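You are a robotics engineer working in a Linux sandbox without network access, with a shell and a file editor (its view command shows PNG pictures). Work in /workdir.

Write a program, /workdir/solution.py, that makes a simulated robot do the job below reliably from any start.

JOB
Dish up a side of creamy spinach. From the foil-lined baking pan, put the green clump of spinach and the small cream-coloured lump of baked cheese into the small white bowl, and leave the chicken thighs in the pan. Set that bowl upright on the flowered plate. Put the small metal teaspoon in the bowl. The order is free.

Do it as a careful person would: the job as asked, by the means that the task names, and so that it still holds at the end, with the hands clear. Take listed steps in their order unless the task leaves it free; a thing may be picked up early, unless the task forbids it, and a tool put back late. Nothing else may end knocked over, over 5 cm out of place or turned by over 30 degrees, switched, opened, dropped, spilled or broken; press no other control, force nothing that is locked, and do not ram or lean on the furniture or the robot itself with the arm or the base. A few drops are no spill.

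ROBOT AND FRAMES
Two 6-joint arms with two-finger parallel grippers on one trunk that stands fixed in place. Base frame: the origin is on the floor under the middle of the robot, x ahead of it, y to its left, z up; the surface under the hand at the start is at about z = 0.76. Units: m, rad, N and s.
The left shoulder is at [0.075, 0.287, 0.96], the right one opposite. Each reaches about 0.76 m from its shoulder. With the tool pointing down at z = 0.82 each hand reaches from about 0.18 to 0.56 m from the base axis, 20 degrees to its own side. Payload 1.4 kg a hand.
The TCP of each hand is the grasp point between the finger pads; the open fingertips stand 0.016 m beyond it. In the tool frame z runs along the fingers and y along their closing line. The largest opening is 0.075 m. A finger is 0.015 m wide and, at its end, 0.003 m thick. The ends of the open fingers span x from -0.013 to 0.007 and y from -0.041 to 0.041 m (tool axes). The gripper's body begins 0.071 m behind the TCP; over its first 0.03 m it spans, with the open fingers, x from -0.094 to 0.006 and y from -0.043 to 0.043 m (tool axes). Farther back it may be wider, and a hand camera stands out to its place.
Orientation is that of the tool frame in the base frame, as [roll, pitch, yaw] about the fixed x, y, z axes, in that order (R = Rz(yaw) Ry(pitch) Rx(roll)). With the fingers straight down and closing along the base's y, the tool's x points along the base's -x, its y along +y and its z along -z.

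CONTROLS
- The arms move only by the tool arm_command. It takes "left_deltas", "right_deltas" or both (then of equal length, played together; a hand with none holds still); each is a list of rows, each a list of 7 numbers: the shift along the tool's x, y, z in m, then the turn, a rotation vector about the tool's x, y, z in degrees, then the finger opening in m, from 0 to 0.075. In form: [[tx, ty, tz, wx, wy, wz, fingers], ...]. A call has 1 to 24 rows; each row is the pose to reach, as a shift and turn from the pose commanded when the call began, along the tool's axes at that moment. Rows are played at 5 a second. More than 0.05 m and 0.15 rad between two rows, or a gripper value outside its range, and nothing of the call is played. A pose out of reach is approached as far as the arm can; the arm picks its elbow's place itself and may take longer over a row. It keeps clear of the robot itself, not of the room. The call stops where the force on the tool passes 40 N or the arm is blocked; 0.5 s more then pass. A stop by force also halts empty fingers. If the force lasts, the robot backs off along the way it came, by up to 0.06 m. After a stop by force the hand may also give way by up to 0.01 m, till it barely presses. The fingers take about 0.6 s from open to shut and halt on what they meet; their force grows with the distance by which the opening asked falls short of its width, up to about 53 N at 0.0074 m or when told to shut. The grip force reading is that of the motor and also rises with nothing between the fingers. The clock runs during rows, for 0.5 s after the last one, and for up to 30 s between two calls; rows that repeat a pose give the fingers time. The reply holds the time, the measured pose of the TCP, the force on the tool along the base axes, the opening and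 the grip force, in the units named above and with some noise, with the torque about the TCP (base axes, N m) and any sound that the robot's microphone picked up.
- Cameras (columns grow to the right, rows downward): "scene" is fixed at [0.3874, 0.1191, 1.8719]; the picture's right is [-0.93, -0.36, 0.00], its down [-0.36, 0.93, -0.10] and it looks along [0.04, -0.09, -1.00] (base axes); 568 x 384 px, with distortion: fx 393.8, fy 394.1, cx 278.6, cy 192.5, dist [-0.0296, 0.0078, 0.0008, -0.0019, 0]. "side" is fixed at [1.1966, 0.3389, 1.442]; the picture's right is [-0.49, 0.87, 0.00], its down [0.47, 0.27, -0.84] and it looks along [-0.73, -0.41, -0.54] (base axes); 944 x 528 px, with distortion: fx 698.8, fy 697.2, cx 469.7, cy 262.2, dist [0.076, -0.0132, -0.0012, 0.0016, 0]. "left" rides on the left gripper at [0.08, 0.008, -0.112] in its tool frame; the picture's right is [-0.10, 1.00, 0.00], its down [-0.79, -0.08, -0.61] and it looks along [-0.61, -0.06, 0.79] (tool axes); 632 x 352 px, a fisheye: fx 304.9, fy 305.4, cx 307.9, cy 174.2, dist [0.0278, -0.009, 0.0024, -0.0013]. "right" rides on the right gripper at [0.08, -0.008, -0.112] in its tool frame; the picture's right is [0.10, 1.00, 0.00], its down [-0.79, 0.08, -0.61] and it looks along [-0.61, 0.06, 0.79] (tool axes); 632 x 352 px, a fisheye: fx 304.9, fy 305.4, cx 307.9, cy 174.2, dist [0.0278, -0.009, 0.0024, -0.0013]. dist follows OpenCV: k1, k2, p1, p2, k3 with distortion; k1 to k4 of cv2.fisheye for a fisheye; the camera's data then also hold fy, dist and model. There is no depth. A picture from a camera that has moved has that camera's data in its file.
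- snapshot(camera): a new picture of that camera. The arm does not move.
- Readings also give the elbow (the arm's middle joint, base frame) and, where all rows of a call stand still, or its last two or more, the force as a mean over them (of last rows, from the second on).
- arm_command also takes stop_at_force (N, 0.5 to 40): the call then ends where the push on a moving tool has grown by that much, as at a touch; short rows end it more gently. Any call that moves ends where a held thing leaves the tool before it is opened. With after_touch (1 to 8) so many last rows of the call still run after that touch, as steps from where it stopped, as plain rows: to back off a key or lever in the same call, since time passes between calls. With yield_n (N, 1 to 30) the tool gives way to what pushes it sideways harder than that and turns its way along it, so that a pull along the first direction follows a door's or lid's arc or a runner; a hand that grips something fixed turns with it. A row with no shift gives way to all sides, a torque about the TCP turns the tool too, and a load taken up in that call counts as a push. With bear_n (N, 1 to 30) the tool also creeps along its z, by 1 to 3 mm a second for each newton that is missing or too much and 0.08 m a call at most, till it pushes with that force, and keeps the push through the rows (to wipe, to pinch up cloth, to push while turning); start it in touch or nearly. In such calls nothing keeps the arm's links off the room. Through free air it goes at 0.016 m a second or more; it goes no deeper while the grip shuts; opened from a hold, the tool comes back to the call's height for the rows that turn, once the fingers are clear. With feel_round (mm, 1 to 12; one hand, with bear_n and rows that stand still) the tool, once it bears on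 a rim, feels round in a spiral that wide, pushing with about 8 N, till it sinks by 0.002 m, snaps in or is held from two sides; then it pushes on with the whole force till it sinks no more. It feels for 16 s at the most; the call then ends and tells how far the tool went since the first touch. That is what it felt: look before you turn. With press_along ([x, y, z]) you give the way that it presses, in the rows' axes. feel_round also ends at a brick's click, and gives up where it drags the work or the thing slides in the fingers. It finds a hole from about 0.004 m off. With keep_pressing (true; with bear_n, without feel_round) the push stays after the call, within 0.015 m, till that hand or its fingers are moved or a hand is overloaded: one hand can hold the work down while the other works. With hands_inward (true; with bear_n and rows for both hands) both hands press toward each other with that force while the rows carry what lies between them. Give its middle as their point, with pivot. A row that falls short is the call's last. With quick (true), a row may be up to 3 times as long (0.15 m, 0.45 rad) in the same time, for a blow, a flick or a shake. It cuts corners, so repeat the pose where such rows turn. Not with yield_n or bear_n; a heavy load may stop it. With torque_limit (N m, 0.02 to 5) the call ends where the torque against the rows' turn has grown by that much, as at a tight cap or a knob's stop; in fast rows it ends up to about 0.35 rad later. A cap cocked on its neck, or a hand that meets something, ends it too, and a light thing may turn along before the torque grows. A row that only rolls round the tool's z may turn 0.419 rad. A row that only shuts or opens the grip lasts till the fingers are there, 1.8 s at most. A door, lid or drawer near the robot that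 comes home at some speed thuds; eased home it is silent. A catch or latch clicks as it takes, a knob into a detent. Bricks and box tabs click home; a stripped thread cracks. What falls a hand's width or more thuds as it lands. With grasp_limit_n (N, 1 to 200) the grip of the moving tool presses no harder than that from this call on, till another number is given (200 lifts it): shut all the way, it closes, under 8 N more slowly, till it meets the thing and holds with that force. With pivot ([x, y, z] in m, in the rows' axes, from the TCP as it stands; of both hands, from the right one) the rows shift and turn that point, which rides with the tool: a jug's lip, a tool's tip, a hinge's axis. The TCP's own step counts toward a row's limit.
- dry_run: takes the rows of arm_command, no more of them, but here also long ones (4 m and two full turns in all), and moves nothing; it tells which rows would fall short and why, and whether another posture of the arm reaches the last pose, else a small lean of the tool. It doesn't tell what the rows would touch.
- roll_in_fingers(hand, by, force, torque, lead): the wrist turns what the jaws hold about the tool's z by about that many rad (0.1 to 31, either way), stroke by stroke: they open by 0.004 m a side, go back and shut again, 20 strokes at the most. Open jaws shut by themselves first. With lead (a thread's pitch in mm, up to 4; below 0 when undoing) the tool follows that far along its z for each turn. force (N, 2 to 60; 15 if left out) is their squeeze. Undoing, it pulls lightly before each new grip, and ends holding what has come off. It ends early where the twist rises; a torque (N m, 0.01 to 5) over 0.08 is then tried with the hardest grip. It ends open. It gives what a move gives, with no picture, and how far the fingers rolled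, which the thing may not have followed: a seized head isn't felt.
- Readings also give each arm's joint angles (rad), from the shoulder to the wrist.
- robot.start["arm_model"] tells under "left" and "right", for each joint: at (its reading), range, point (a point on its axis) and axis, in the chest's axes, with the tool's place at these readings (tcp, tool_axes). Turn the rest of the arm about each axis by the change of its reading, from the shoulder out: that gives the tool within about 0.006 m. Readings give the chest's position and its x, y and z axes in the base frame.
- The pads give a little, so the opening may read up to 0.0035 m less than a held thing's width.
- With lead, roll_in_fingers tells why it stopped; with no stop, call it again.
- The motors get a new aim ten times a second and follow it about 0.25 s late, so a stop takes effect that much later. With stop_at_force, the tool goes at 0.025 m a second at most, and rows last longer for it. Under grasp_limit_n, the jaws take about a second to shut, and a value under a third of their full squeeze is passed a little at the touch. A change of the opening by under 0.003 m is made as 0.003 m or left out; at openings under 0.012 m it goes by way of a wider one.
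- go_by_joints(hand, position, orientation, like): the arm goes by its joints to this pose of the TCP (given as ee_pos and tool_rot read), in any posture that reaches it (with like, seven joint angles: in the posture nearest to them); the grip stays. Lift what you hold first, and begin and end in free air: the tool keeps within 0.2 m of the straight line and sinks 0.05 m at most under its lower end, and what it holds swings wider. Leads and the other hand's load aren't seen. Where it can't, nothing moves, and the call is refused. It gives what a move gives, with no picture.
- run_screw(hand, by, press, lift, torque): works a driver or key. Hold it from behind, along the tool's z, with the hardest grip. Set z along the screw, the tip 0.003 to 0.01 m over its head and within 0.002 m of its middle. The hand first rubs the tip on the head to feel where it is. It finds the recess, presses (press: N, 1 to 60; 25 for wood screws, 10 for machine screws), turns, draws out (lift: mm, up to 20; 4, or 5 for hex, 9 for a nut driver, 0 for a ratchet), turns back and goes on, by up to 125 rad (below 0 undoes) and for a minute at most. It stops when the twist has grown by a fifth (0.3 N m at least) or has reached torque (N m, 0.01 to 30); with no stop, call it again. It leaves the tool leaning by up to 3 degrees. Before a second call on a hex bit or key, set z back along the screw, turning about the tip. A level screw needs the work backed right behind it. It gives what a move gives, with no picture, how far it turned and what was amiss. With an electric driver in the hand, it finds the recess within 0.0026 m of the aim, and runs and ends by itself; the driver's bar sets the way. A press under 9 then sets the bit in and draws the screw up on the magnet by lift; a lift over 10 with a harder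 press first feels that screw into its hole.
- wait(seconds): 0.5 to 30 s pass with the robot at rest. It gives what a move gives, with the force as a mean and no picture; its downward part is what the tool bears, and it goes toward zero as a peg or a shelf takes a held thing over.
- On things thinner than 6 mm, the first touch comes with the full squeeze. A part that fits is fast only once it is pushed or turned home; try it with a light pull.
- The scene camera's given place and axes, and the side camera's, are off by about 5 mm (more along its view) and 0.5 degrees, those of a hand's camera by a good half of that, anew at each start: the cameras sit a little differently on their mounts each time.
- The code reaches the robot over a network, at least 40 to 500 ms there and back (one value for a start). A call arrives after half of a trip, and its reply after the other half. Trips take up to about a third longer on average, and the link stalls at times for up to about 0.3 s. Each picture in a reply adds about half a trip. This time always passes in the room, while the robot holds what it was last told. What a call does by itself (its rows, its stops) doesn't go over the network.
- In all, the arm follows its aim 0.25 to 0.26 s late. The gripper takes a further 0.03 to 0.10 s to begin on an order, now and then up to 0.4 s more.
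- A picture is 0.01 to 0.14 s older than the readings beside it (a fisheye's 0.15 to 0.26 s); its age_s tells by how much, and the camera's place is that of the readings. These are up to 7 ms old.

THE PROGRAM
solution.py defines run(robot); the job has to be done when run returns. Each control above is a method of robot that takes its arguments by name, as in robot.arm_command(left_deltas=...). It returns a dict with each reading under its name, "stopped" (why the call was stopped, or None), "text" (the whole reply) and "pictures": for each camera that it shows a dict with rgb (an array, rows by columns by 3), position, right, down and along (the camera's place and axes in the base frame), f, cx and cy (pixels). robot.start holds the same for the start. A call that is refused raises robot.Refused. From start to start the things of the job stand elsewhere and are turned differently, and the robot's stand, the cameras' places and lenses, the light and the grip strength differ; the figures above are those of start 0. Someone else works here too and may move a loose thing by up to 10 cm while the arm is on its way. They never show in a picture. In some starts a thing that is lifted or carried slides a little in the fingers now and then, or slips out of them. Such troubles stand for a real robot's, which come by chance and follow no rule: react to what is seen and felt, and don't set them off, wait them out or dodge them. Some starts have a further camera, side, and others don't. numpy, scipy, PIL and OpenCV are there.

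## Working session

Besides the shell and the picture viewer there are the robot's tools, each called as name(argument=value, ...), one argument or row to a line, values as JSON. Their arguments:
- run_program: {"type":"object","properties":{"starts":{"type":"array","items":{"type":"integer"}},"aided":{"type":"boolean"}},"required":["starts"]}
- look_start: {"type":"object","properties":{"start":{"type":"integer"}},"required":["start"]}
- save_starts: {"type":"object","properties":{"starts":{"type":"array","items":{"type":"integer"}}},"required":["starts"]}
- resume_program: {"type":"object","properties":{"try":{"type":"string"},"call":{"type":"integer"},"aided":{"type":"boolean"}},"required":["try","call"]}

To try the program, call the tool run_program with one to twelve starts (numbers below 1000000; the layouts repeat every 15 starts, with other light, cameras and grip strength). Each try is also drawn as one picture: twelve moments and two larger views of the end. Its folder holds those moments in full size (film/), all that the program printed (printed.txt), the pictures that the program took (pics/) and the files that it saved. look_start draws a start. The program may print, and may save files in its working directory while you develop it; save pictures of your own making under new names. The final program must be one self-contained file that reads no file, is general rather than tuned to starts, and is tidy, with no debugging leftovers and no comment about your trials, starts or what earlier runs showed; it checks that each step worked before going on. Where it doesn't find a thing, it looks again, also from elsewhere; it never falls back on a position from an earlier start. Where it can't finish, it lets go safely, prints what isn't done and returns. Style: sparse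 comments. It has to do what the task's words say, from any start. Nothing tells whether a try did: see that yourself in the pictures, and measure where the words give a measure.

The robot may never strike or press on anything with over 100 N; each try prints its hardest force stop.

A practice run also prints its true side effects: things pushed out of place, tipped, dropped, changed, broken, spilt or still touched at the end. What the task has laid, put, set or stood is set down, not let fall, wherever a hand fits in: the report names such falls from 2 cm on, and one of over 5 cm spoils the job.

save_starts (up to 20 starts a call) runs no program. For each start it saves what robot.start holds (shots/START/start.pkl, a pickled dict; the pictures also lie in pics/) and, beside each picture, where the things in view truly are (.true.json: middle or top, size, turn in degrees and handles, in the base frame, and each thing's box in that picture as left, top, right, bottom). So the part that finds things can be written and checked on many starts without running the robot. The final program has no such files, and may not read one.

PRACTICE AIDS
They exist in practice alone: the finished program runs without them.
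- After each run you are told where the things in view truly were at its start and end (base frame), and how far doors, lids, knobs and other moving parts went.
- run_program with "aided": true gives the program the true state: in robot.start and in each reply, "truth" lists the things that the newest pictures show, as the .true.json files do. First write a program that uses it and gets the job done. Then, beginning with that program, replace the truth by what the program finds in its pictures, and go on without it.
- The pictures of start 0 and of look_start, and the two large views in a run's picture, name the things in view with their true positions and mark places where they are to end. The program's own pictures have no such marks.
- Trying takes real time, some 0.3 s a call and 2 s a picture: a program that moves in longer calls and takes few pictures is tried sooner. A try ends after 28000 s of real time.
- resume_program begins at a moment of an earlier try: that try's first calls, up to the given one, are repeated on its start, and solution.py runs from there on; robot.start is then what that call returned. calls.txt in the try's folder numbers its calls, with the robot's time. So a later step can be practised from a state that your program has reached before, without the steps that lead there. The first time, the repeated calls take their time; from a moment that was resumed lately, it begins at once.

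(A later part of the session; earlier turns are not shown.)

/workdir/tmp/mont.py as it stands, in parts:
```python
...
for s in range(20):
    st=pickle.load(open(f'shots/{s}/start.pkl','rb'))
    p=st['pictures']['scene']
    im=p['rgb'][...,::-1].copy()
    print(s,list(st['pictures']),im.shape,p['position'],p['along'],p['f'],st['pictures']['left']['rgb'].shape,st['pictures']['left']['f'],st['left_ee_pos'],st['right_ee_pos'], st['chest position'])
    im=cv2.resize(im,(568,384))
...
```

View /workdir/tmp/m0.png

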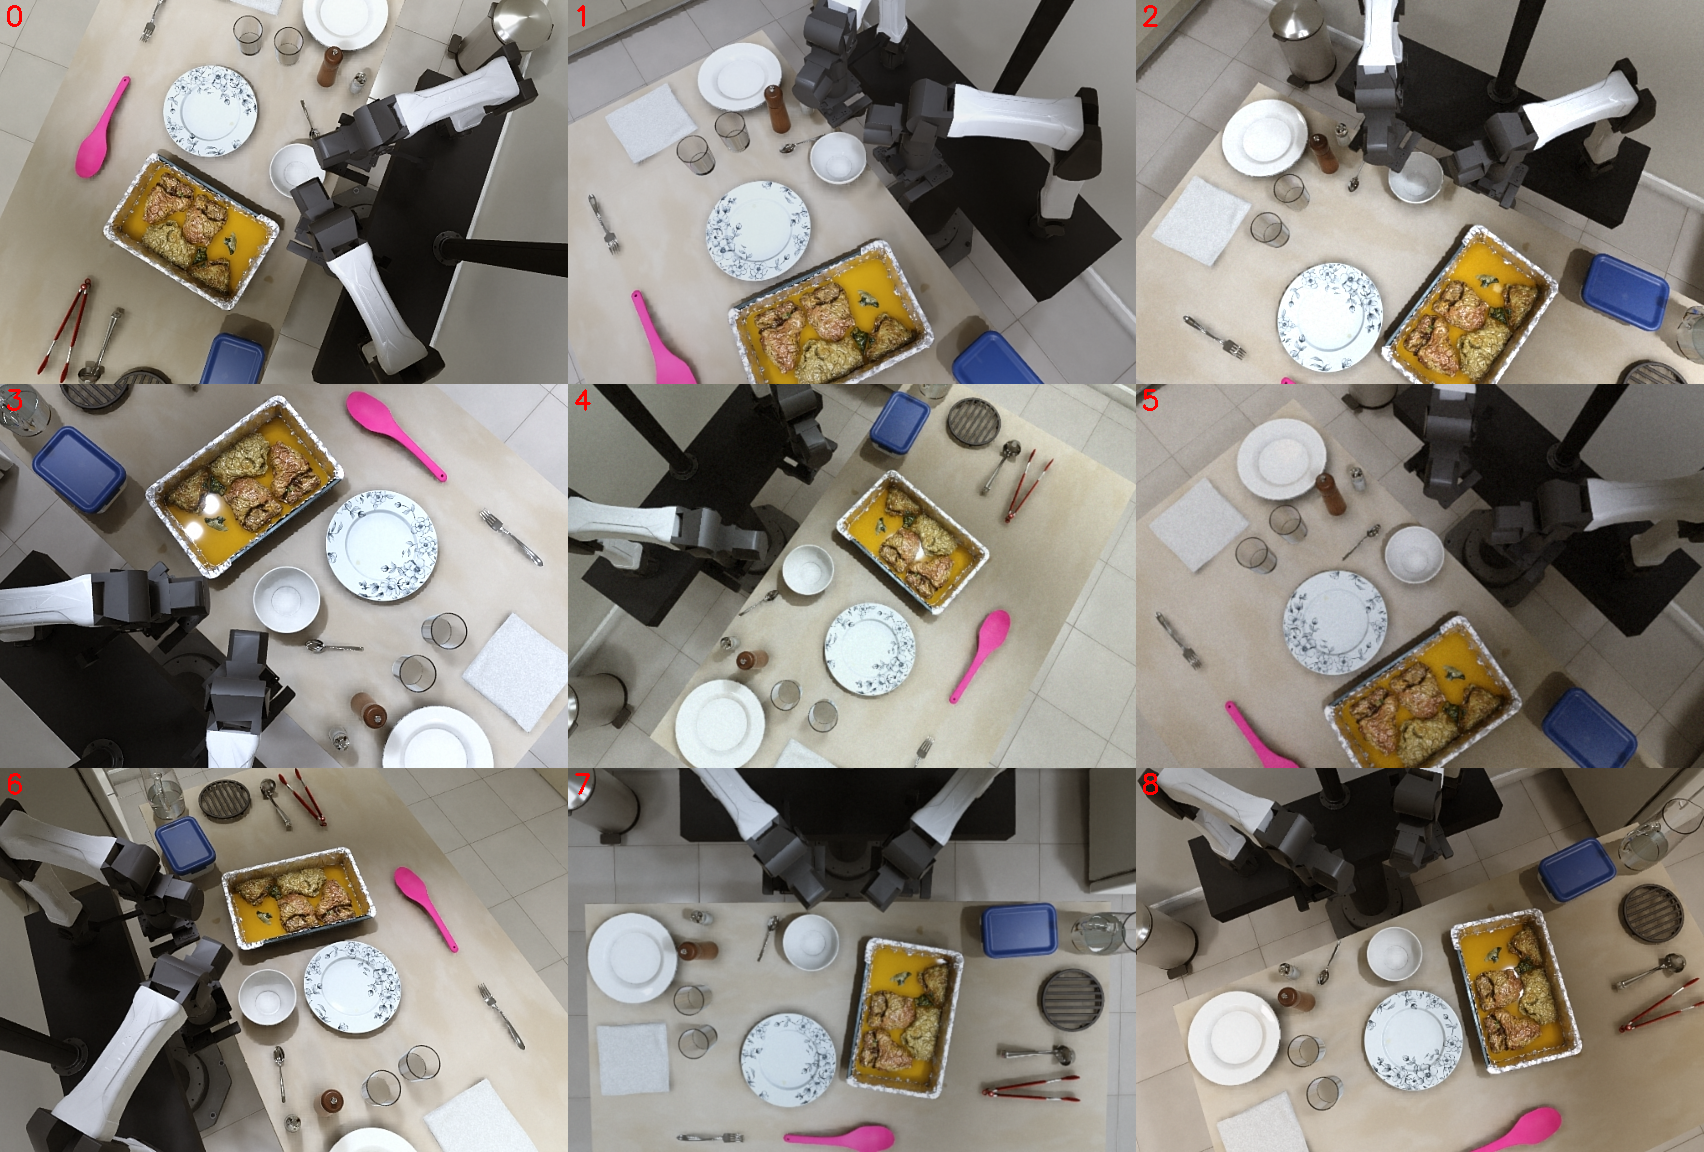

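View /workdir/tmp/m9.png

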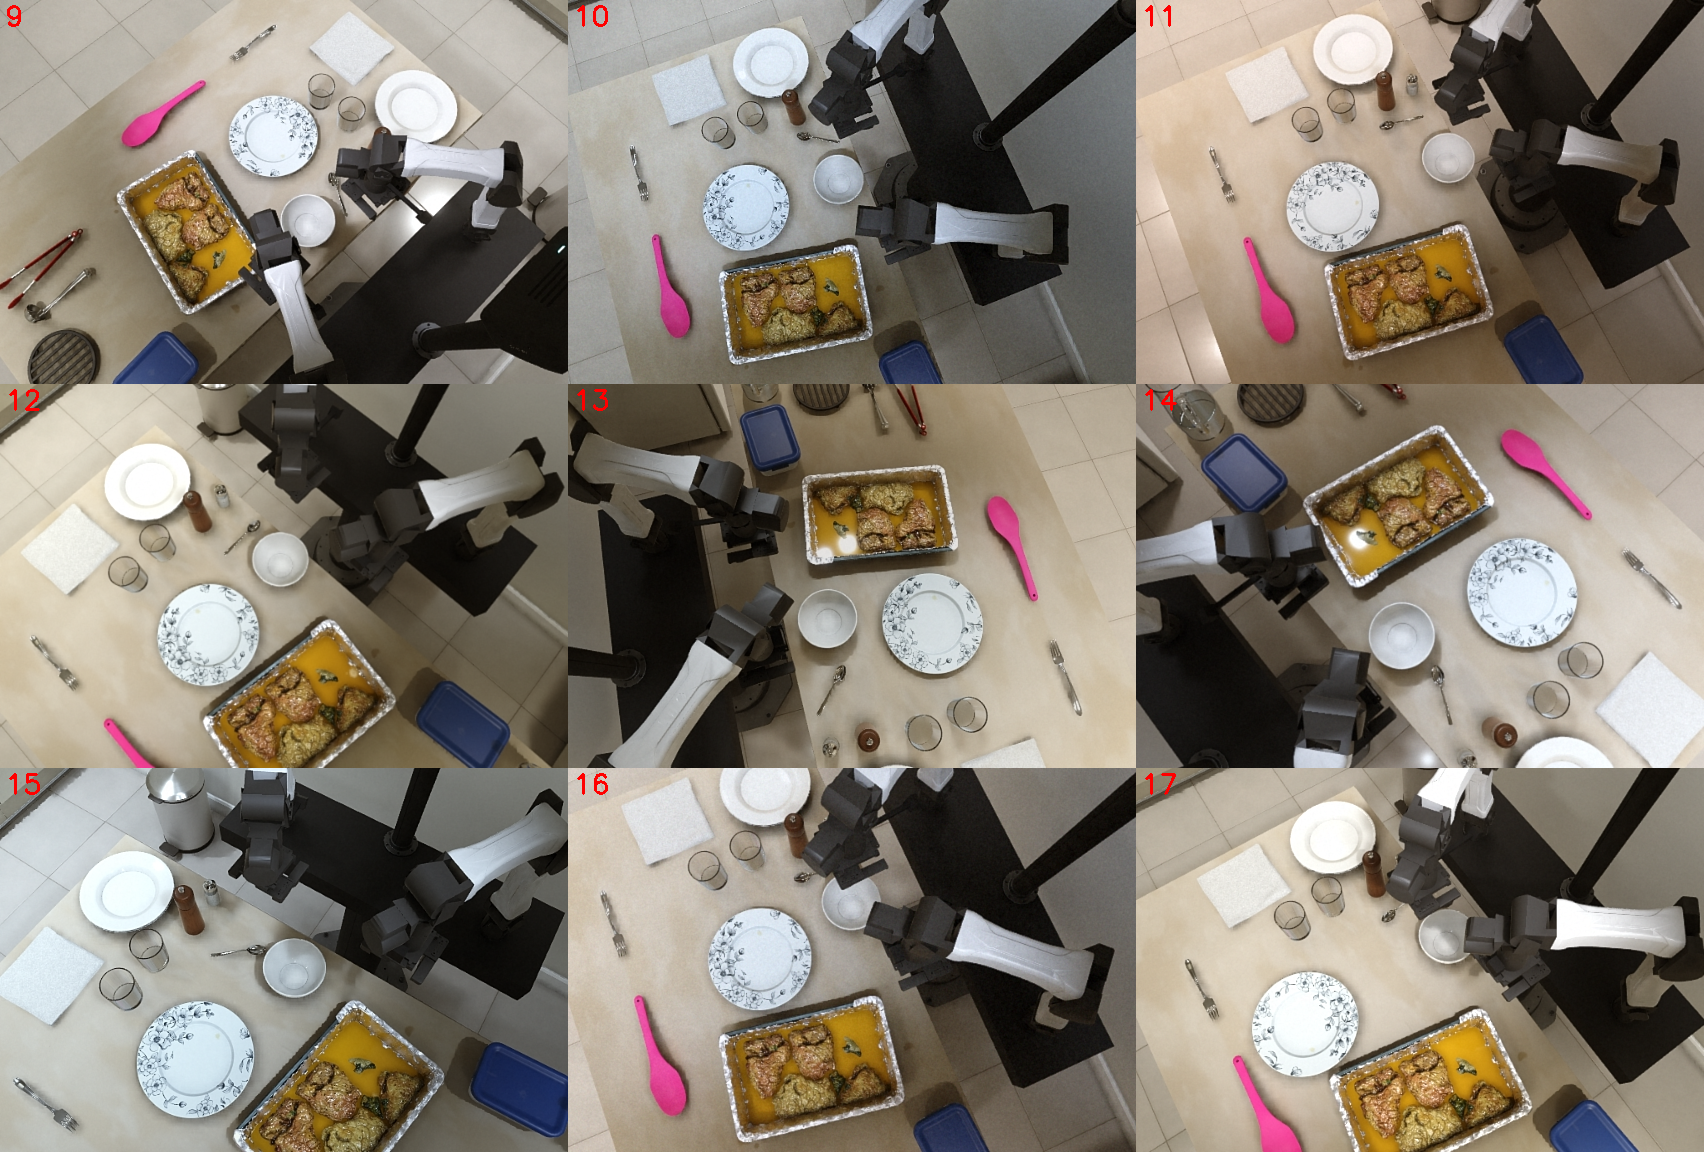

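```bash
cd /workdir; cat > tmp/m2.py <<'E'
import pickle,cv2,numpy as np,json,sys
ims=[];ims2=[]
for s in range(20):
    st=pickle.load(open(f'shots/{s}/start.pkl','rb'))
    for cam,L in (('side',ims),('scene',ims2)):
        im=st['pictures'][cam]['rgb'][...,::-1].copy()
        T=json.load(open(f'shots/{s}/pics/000_{cam}.true.json'))['things']
        b=[t['box'] for t in T if 'spinach' in t['name']]
        if len(b)==0: print(s,cam,'none'); continue
        b=np.array(b); c=((b[:,:2].min(0)+b[:,2:].max(0))/2)
        r=80 if cam=='side' else 45
        crop=cv2.getRectSubPix(im,(2*r,2*r),tuple(c.astype(float)))
        crop=cv2.resize(crop,(340,340),interpolation=cv2.INTER_CUBIC)
        cv2.putText(crop,str(s),(5,25),0,0.9,(0,0,255),2)
        L.append(crop)
    print(s, st['pictures']['side']['position'], st['pictures']['side']['rgb'].shape)
for L,n in ((ims,'side'),(ims2,'scene')):
    while len(L)<20:L.append(np.zeros_like(L[0]))
    cv2.imwrite(f'tmp/z_{n}.png',np.vstack([np.hstack(L[i:i+5]) for i in (0,5,10,15)]))
st=pickle.load(open(f'shots/5/start.pkl','rb'))
cv2.imwrite('tmp/h.png',cv2.resize(np.vstack([st['pictures'][c]['rgb'][...,::-1] for c in ('left','right')]),None,fx=2,fy=2,interpolation=cv2.INTER_CUBIC))
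E
python3 tmp/m2.py
```

```text
0 [1.1966 0.3389 1.442 ] (528, 944, 3)
1 [ 1.214  -0.0574  1.9134] (528, 944, 3)
2 [ 1.2133 -0.1209  1.5128] (528, 944, 3)
3 [1.073  0.2533 1.6509] (528, 944, 3)
4 [1.4922 0.5605 2.1992] (528, 944, 3)
5 [ 0.2521 -0.6717  1.488 ] (528, 944, 3)
6 [1.0277 0.0879 1.6365] (528, 944, 3)
7 [1.2354 0.2156 1.545 ] (528, 944, 3)
8 [1.4878 0.2441 1.6256] (528, 944, 3)
9 [1.055  0.0296 1.6625] (528, 944, 3)
10 [1.1152 0.383  1.519 ] (528, 944, 3)
11 [ 1.1398 -0.1128  1.6265] (528, 944, 3)
12 [ 1.3789 -0.1859  1.78  ] (528, 944, 3)
13 [0.4181 0.7443 1.5351] (528, 944, 3)
14 [ 1.102  -0.4738  1.5277] (528, 944, 3)
15 [ 1.0479 -0.3865  1.5954] (528, 944, 3)
16 [ 0.5628 -0.7103  1.9693] (528, 944, 3)
17 [1.1117 0.3701 1.5258] (528, 944, 3)
18 [1.2742 0.2473 1.4266] (528, 944, 3)
19 [ 1.4928 -0.3883  1.6847] (528, 944, 3)
```

View /workdir/tmp/z_side.png

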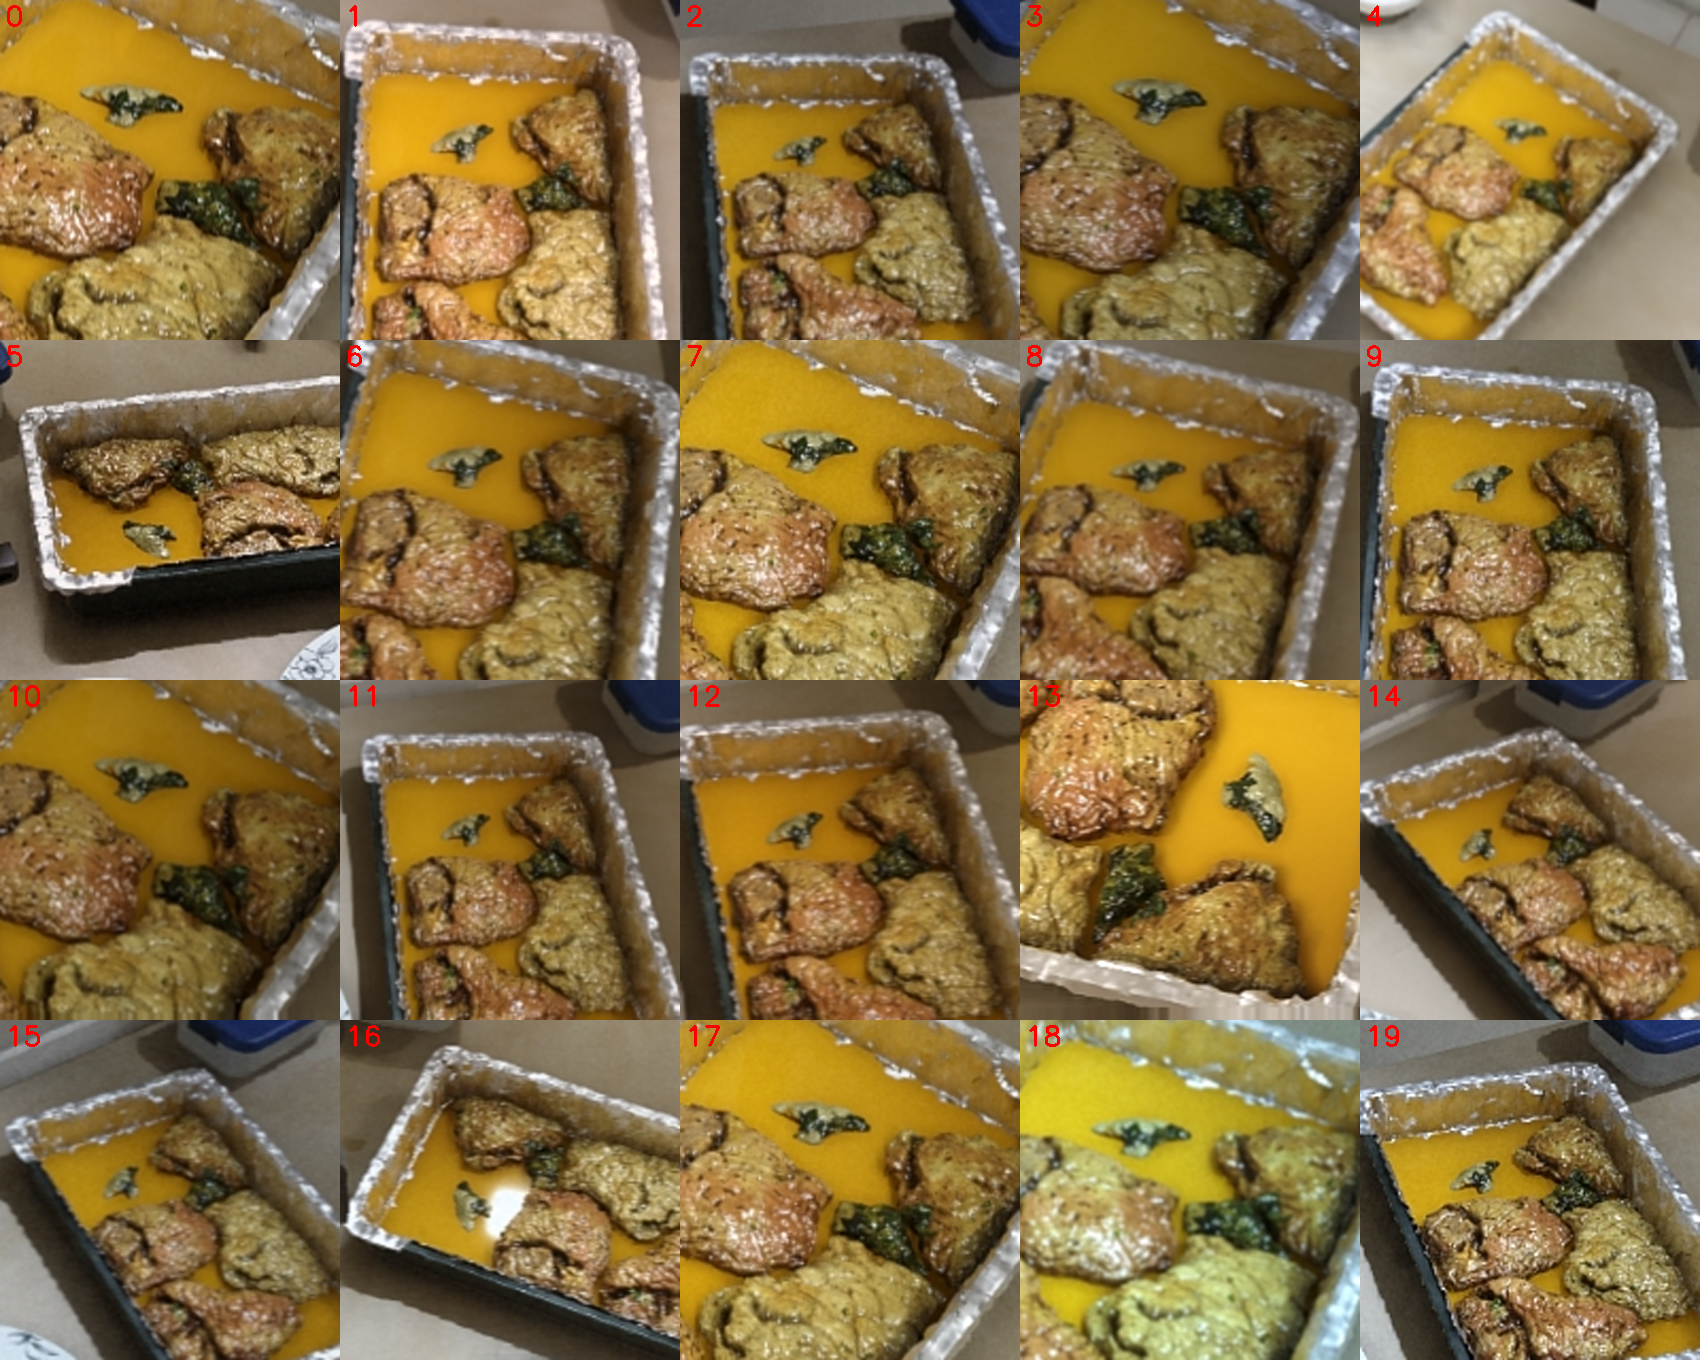

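View /workdir/tmp/h.png

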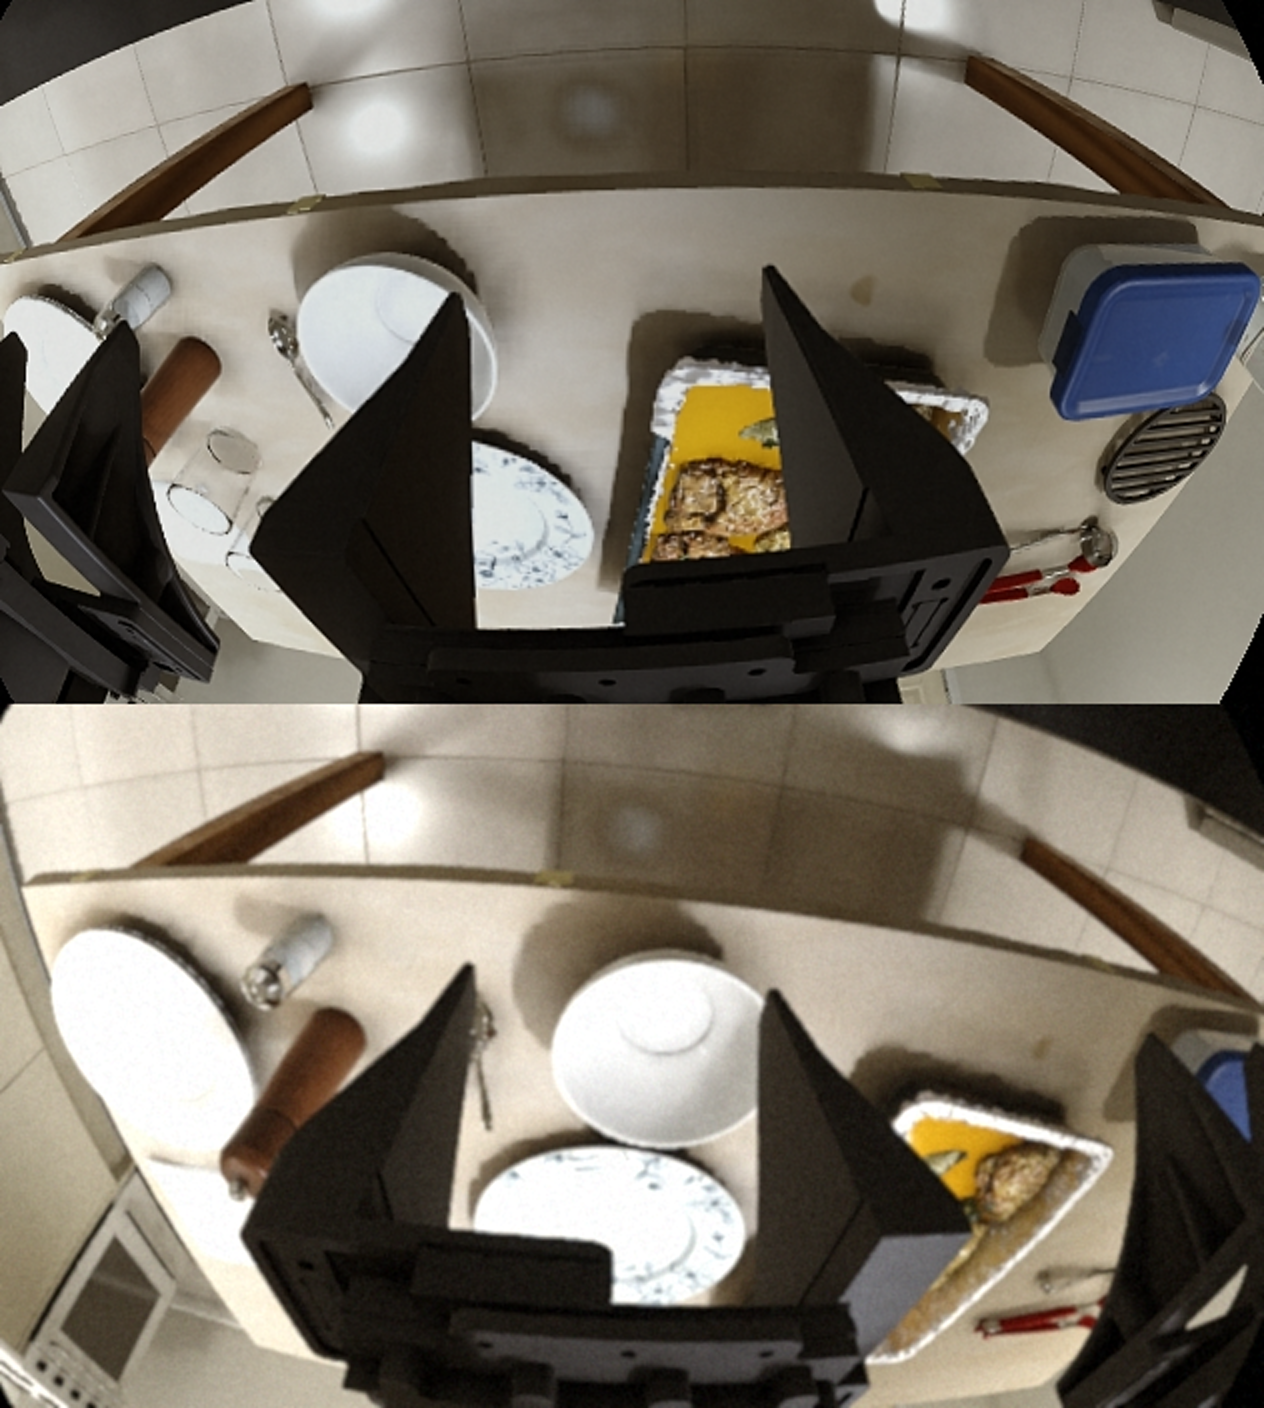

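```bash
cd /workdir; cat > tmp/kin.py <<'E'
import numpy as np, pickle
from scipy.spatial.transform import Rotation as Rot
from scipy.optimize import least_squares
J=[0,1,3,4,5,6]
class Kin:
    def __init__(s,m,chest):
        s.at=np.array(m['at'])[J]; s.rng=np.array(m['range'])[J]
        s.pt=np.array(m['point'])[J]+chest; s.ax=np.array(m['axis'])[J]
        s.ax/=np.linalg.norm(s.ax,axis=1)[:,None]
        s.tcp=np.array(m['tcp'])+chest; s.R=Rot.from_matrix(np.array(m['tool_axes']).T).as_matrix()
    def fk(s,q,full=False):
        R=np.eye(3);t=np.zeros(3);P=[];A=[]
        Rs=Rot.from_rotvec(s.ax*(q-s.at)[:,None]).as_matrix()
        for i in range(6):
            P.append(R@s.pt[i]+t);A.append(R@s.ax[i])
            t=t+R@(s.pt[i]-Rs[i]@s.pt[i]); R=R@Rs[i]
        if full: return R@s.tcp+t,R@s.R,np.array(P),np.array(A)
        return R@s.tcp+t,R@s.R
    def ik(s,p,R,q0=None):
        q=(s.at if q0 is None else q0).copy()
        for it in range(80):
            pp,RR,P,A=s.fk(q,True)
            e=np.r_[p-pp,0.2*Rot.from_matrix(R@RR.T).as_rotvec()]
            if np.linalg.norm(e)<1e-5:break
            Jm=np.vstack([np.cross(A,pp-P).T,0.2*A.T])
            d=Jm.T@np.linalg.solve(Jm@Jm.T+1e-4*np.eye(6),e)
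            d*=min(1,0.4/np.abs(d).max())
            q=np.clip(q+d,s.rng[:,0],s.rng[:,1])
        return q,np.linalg.norm(e)
def tool(heading,tilt=0,tiltdir=0):
    # heading: direction of tool x in base (deg); tilt toward tiltdir
    h=np.radians(heading); x=np.array([np.cos(h),np.sin(h),0]); z=np.array([0,0,-1.]); y=np.cross(z,x)
    R=np.c_[x,y,z]; d=np.radians(tiltdir)
    ax=np.array([np.sin(d),-np.cos(d),0])
    return Rot.from_rotvec(ax*np.radians(tilt)).as_matrix()@R
if __name__=='__main__':
    np.set_printoptions(precision=3,suppress=True,linewidth=150)
    st=pickle.load(open('shots/0/start.pkl','rb'))
    K={h:Kin(st['arm_model'][h],np.array(st['chest position'])) for h in('left','right')}
    def mint(h,p,heading):
        b=K[h].pt[0]; td=np.degrees(np.arctan2(p[1]-b[1],p[0]-b[0]))
        for t in range(0,70,3):
            q,e=K[h].ik(np.array(p),tool(heading,t,td))
            if e<1e-3 and q[2]<2.6: return t,q
        return None,q
    for p in ([0.606,0.309,0.78],[0.606,0.21,0.78],[0.556,0.259,0.78],[0.541,0.147,0.78],[0.606,0.309,0.86],[0.44,-0.1,0.80],[0.348,-0.139,0.8]):
        for hd in (180,135,90,70,-135,-90,-70):
            print(p,hd,*mint('left',p,hd))
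    for p in ([0.694,-0.17,0.83],[0.694,-0.17,0.88],[0.63,-0.07,0.83]):
        for hd in (180,100,-80):
            print(p,hd,*mint('right',p,hd))
E
python3 tmp/kin.py
```

```text
[0.606, 0.309, 0.78] 180 15 [-0.015  1.299  0.541  1.04   1.571 -0.015]
[0.606, 0.309, 0.78] 135 12 [ 0.042  1.308  0.531  1.093  1.583 -0.745]
[0.606, 0.309, 0.78] 90 6 [ 0.067  1.256  0.646  1.135  1.579 -1.505]
[0.606, 0.309, 0.78] 70 0 [ 0.061  1.405  0.339  1.397  1.571 -1.859]
[0.606, 0.309, 0.78] -135 12 [-0.073  1.321  0.504  1.107  1.559  0.714]
[0.606, 0.309, 0.78] -90 6 [-0.099  1.27   0.617  1.15   1.562  1.472]
[0.606, 0.309, 0.78] -70 0 [-0.095  1.454  0.241  1.445  1.571  1.826]
[0.606, 0.21, 0.78] 180 15 [0.15  1.448 0.241 1.189 1.567 0.151]
[0.606, 0.21, 0.78] 135 15 [ 0.21   1.3    0.548  1.032  1.583 -0.577]
[0.606, 0.21, 0.78] 90 9 [ 0.244  1.282  0.596  1.107  1.583 -1.328]
[0.606, 0.21, 0.78] 70 6 [ 0.245  1.255  0.65   1.132  1.579 -1.675]
[0.606, 0.21, 0.78] -135 12 [0.098 1.35  0.452 1.131 1.557 0.885]
[0.606, 0.21, 0.78] -90 6 [0.081 1.265 0.631 1.142 1.562 1.653]
[0.606, 0.21, 0.78] -70 0 [0.091 1.454 0.241 1.446 1.571 2.011]
[0.556, 0.259, 0.78] 180 3 [0.076 1.336 0.471 1.282 1.57  0.076]
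[0.556, 0.259, 0.78] 135 0 [ 0.136  1.407  0.335  1.399  1.571 -0.65 ]
[0.556, 0.259, 0.78] 90 0 [ 0.17   1.117  0.916  1.109  1.571 -1.401]
[0.556, 0.259, 0.78] 70 0 [ 0.169  1.035  1.075  1.031  1.571 -1.75 ]
[0.556, 0.259, 0.78] -135 0 [0.019 1.312 0.528 1.301 1.571 0.804]
[0.556, 0.259, 0.78] -90 0 [-0.006  1.076  0.995  1.07   1.571  1.565]
[0.556, 0.259, 0.78] -70 0 [-0.001  1.002  1.139  1.     1.571  1.919]
[0.541, 0.147, 0.78] 180 6 [0.283 1.246 0.648 1.143 1.568 0.283]
[0.541, 0.147, 0.78] 135 3 [ 0.346  1.395  0.353  1.341  1.573 -0.44 ]
[0.541, 0.147, 0.78] 90 0 [ 0.389  1.233  0.686  1.223  1.571 -1.182]
[0.541, 0.147, 0.78] 70 0 [ 0.395  1.127  0.897  1.118  1.571 -1.525]
[0.541, 0.147, 0.78] -135 0 [0.234 1.301 0.549 1.291 1.571 1.019]
[0.541, 0.147, 0.78] -90 0 [0.223 1.062 1.024 1.056 1.571 1.794]
[0.541, 0.147, 0.78] -70 None [ 0.205  1.047  2.24  -1.347  1.474  2.059]
[0.606, 0.309, 0.86] 180 18 [-0.015  1.195  0.435  1.197  1.571 -0.015]
[0.606, 0.309, 0.86] 135 15 [ 0.043  1.203  0.429  1.249  1.586 -0.745]
[0.606, 0.309, 0.86] 90 9 [ 0.068  1.13   0.584  1.272  1.584 -1.504]
[0.606, 0.309, 0.86] 70 6 [ 0.063  1.102  0.637  1.298  1.579 -1.857]
[0.606, 0.309, 0.86] -135 15 [-0.074  1.225  0.383  1.272  1.556  0.714]
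[0.606, 0.309, 0.86] -90 9 [-0.101  1.147  0.549  1.289  1.558  1.471]
[0.606, 0.309, 0.86] -70 6 [-0.097  1.116  0.609  1.312  1.562  1.823]
[0.44, -0.1, 0.8] 180 15 [0.752 1.219 0.635 1.026 1.555 0.754]
[0.44, -0.1, 0.8] 135 18 [0.809 1.213 0.638 0.976 1.57  0.023]
[0.44, -0.1, 0.8] 90 15 [ 0.867  1.234  0.605  1.042  1.585 -0.706]
[0.44, -0.1, 0.8] 70 12 [ 0.884  1.247  0.583  1.103  1.586 -1.037]
[0.44, -0.1, 0.8] -135 6 [0.729 1.316 0.446 1.275 1.562 1.514]
[0.44, -0.1, 0.8] -90 None [ 0.728  1.023  2.071 -1.156  1.493  2.059]
[0.44, -0.1, 0.8] -70 None [ 0.746  1.065  2.074 -1.201  1.51   2.059]
[0.348, -0.139, 0.8] 180 6 [0.921 1.283 0.502 1.252 1.564 0.921]
[0.348, -0.139, 0.8] 135 9 [0.973 1.407 0.241 1.335 1.568 0.188]
[0.348, -0.139, 0.8] 90 9 [ 1.035  1.271  0.52   1.194  1.578 -0.536]
[0.348, -0.139, 0.8] 70 6 [ 1.056  1.317  0.432  1.288  1.578 -0.864]
[0.348, -0.139, 0.8] -135 0 [0.907 1.201 0.669 1.271 1.571 1.692]
[0.348, -0.139, 0.8] -90 None [ 0.911  1.022  2.191 -1.275  1.497  2.059]
[0.348, -0.139, 0.8] -70 None [ 0.931  1.069  2.19  -1.322  1.515  2.059]
[0.694, -0.17, 0.83] 180 39 [0.187 1.408 0.241 0.812 1.561 0.19 ]
[0.694, -0.17, 0.83] 100 30 [0.124 1.322 0.439 0.858 1.532 1.531]
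[0.694, -0.17, 0.83] -80 30 [ 0.28   1.394  0.288  0.937  1.61  -1.476]
[0.694, -0.17, 0.88] 180 42 [0.187 1.243 0.399 0.766 1.56  0.191]
[0.694, -0.17, 0.88] 100 33 [0.123 1.202 0.507 0.858 1.528 1.532]
[0.694, -0.17, 0.88] -80 33 [ 0.281  1.241  0.424  0.902  1.614 -1.477]
[0.63, -0.07, 0.83] 180 33 [0.354 1.2   0.618 0.747 1.555 0.359]
[0.63, -0.07, 0.83] 100 21 [0.305 1.239 0.552 0.985 1.543 1.706]
[0.63, -0.07, 0.83] -80 24 [ 0.461  1.342  0.335  1.046  1.602 -1.291]
```

```bash
cd /workdir; mkdir -p dev; cat > dev/base.py <<'E'
import numpy as np, cv2, pickle, os, time
from scipy.spatial.transform import Rotation as Rot
np.set_printoptions(precision=4,suppress=True,linewidth=170)
def tool(heading,tilt=0,tiltdir=0):
    h=np.radians(heading); x=np.array([np.cos(h),np.sin(h),0]); z=np.array([0,0,-1.]); y=np.cross(z,x)
    R=np.c_[x,y,z]; d=np.radians(tiltdir)
    return Rot.from_rotvec(np.array([np.sin(d),-np.cos(d),0])*np.radians(tilt)).as_matrix()@R
class A:
    def __init__(s,robot,h,log):
        s.r=robot;s.h=h;s.log=log;s.last=robot.start
        s.p,s.R=s.meas();s.g=0.075
    def meas(s):
        return np.array(s.last[s.h+'_ee_pos']),Rot.from_euler('xyz',s.last[s.h+'_tool_rot']).as_matrix()
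    def go(s,p,R=None,g=None,v=0.03,w=0.12,hold=1,tag='',**kw):
        R=s.R if R is None else R; g=s.g if g is None else g; p=np.array(p,float)
        d=s.R.T@(p-s.p); rv=Rot.from_matrix(s.R.T@R).as_rotvec()
        n=int(max(1,np.ceil(np.linalg.norm(d)/v),np.ceil(np.linalg.norm(rv)/w)))
        n=min(n,24-hold)
        rows=[[*(d*min(1,k/n)),*np.degrees(rv*min(1,k/n)),g] for k in range(1,n+1+hold)]
        s.last=s.r.arm_command(**{s.h+'_deltas':[[float(x) for x in r] for r in rows]},**kw)
        s.p,s.R,s.g=p,R,g
        mp,mR=s.meas()
        print(tag,s.h,'t',s.last['clock'],'cmd',p,'err mm',np.round((mp-p)*1e3,1),'deg',np.round(np.degrees(Rot.from_matrix(mR@R.T).as_rotvec()),1),'F',s.last[s.h+'_force'],'w',s.last[s.h+'_grip_width'],s.last[s.h+'_grasp_force'],s.last['stopped'],list(s.last.get('pictures',{})))
        s.log.append(dict(h=s.h,cmd=(p,R,g),tag=tag,rep=s.last))
        return s.last
E
cat > dev/p1.py <<'E'
def run(robot):
    log=[]
    L=A(robot,'left',log);Rr=A(robot,'right',log)
    print(os.getcwd(), robot.start.keys())
    print(robot.start.get('truth'))
    r=L.go([0.40,0.22,1.0],tool(150,5,0))
    print(r['text']); print(r.keys())
    r=L.go([0.54,0.25,0.90],tool(100,10,0))
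    for p in ([0.54,0.25,0.86],[0.54,0.25,0.83],[0.50,0.25,0.86],[0.50,0.20,0.86],[0.50,0.20,0.83],[0.503,0.20,0.83],[0.506,0.20,0.83],[0.509,0.20,0.83],[0.506,0.20,0.83],[0.503,0.20,0.83],[0.500,0.20,0.83],[0.5,0.203,0.83],[0.5,0.206,0.83],[0.5,0.209,0.83],[0.5,0.206,0.83],[0.5,0.203,0.83],[0.5,0.2,0.83],[0.5,0.2,0.833],[0.5,0.2,0.836],[0.5,0.2,0.839],[0.5,0.2,0.836],[0.5,0.2,0.833]):
        L.go(p)
    for g in (0.05,0.035,0.02,0.0,0.075): L.go(L.p,g=g,hold=3)
    L.go([0.5,0.22,0.95])
    L.go([0.5,0.22,0.95],tool(180,10,0))
    L.go([0.5,0.22,0.87],tool(180,10,0))
    L.go([0.5,0.22,0.95],tool(-110,10,0))
    L.go([0.5,0.22,0.87],tool(-110,10,0))
    r=robot.snapshot(camera='left'); print(r['text'],r.keys())
    r=robot.wait(seconds=1); print(r['text'],r.keys())
    print(robot.dry_run(left_deltas=[[0,0.3,0,0,0,0,0.05]]))
    pickle.dump(dict(start=robot.start,log=log),open('log.pkl','wb'))
E
cat dev/base.py dev/p1.py > solution.py
```

```text
(no output)
```

run_program(
  starts=[0],
  aided=true,
)

```text
start 0: the program ran to its end; ended at 52 s after 37 calls; force stops 0; side effects: none; picture: runs/002_start0/film.png
truly, at the start (base frame, m): lump of baked cheese with spinach middle [0.491, 0.197, 0.769]; small bowl middle [0.39, -0.05, 0.794], turned 90.0 degrees; spinach clump middle [0.556, 0.259, 0.772]; flowered plate middle [0.683, -0.128, 0.771], turned 10.0 degrees; teaspoon middle [0.41, -0.205, 0.767], turned 129.0 degrees; salt shaker middle [0.32, -0.35, 0.804], turned 90.0 degrees; pepper mill middle [0.41, -0.345, 0.85], turned 90.0 degrees; baked chicken thigh middle [0.5, 0.295, 0.776]; baked chicken thigh middle [0.582, 0.171, 0.776]; foil-lined baking pan middle [0.598, 0.201, 0.788], turned -10.0 degrees
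truly, at the end (base frame, m): lump of baked cheese with spinach middle [0.491, 0.197, 0.769]; small bowl middle [0.39, -0.05, 0.794], turned 90.0 degrees; spinach clump middle [0.556, 0.259, 0.772]; flowered plate middle [0.683, -0.128, 0.771], turned 10.0 degrees; teaspoon middle [0.41, -0.205, 0.767], turned 129.0 degrees; baked chicken thigh middle [0.5, 0.295, 0.776]; baked chicken thigh middle [0.582, 0.171, 0.776]; foil-lined baking pan middle [0.598, 0.201, 0.788], turned -10.0 degrees; baked chicken thigh middle [0.647, 0.259, 0.775]; baked chicken thigh middle [0.7, 0.146, 0.776]; lid middle [0.36, 0.51, 0.821], turned 94.0 degrees; food box middle [0.36, 0.51, 0.791], turned 94.0 degrees; salt shaker middle [0.32, -0.35, 0.804], turned 90.0 degrees; pepper mill middle [0.41, -0.345, 0.85], turned 90.0 degrees
arm would meet the robot's body; short by 0.006 m and 0.0 rad; no clear posture reaches the last pose from here; it does with the tool turned by [-0.105, 0.244, -0.017] rad about the base axes)", 'truth': [{'name': 'lump of baked cheese with spinach', 'centre': [0.491, 0.197, 0.769], 'corners': [[0.472, 0.209, 0.768], [0.494, 0.168, 0.77], [0.512, 0.197, 0.768], [0.475, 0.221, 0.768]], 'top_z': 0.777}, {'name': 'small bowl', 'centre': [0.39, -0.05, 0.794], 'size': [0.15, 0.148, 0.068], 'yaw': 90.0, 'tilt': 0, 'foot_top_z': [0.76, 0.828]}, {'name': 'spinach clump', 'centre': [0.556, 0.259, 0.772], 'corners': [[0.535, 0.26, 0.773], [0.547, 0.235, 0.773], [0.565, 0.238, 0.768], [0.561, 0.289, 0.769]], 'top_z': 0.785}, {'name': 'flowered plate', 'centre': [0.683, -0.128, 0.771], 'size': [0.268, 0.268, 0.023], 'yaw': 10.0, 'tilt': 0, 'foot_top_z': [0.76, 0.783]}, {'name': 'teaspoon', 'centre': [0.41, -0.205, 0.767], 'size': [0.14, 0.029, 0.014], 'yaw': 129.0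, 'tilt': 0, 'foot_top_z': [0.76, 0.774], 'handles': [[0.422, -0.22, 0.767]]}, {'name': 'baked chicken thigh', 'centre': [0.5, 0.295, 0.776], 'corners': [[0.462, 0.27, 0.777], [0.534, 0.267, 0.772], [0.561, 0.314, 0.771], [0.452, 0.328, 0.769]], 'top_z': 0.793}, {'name': 'baked chicken thigh', 'centre': [0.582, 0.171, 0.776], 'corners': [[0.531, 0.123, 0.772], [0.627, 0.108, 0.772], [0.627, 0.209, 0.772], [0.547, 0.225, 0.772]], 'top_z': 0.796}, {'name': 'foil-lined baking pan', 'centre': [0.598, 0.201, 0.788], 'size': [0.406, 0.26, 0.056], 'yaw': -10.0, 'tilt': 0, 'foot_top_z': [0.76, 0.816]}, {'name': 'baked chicken thigh', 'centre': [0.647, 0.259, 0.775], 'corners': [[0.578, 0.25, 0.768], [0.718, 0.236, 0.77], [0.717, 0.286, 0.771], [0.581, 0.302, 0.767]], 'top_z': 0.791}, {'name': 'baked chicken thigh', 'centre': [0.7, 0.146, 0.776], 'corners': [[0.642, 0.105, 0.772], [0.729, 0.08, 0.772], [0.742, 0.221, 0.772], [0.711, 0.221, 0.77]], 'top_z': 0.798}, {'name': 'lid', 'centre': [0.36, 0.51, 0.821], 'size': [0.2, 0.14, 0.017], 'yaw': 94.0, 'tilt': 0, 'foot_top_z': [0.813, 0.83]}, {'name': 'food box', 'centre': [0.36, 0.51, 0.791], 'size': [0.192, 0.132, 0.063], 'yaw': 94.0, 'tilt': 0, 'foot_top_z': [0.76, 0.823]}, {'name': 'salt shaker', 'centre': [0.32, -0.35, 0.804], 'size': [0.042, 0.042, 0.088], 'yaw': 90.0, 'tilt': 0, 'foot_top_z': [0.76, 0.848]}, {'name': 'pepper mill', 'centre': [0.41, -0.345, 0.85], 'size': [0.056, 0.056, 0.18], 'yaw': 90.0, 'tilt': 0, 'foot_top_z': [0.76, 0.94]}], 'pictures': {}}
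```

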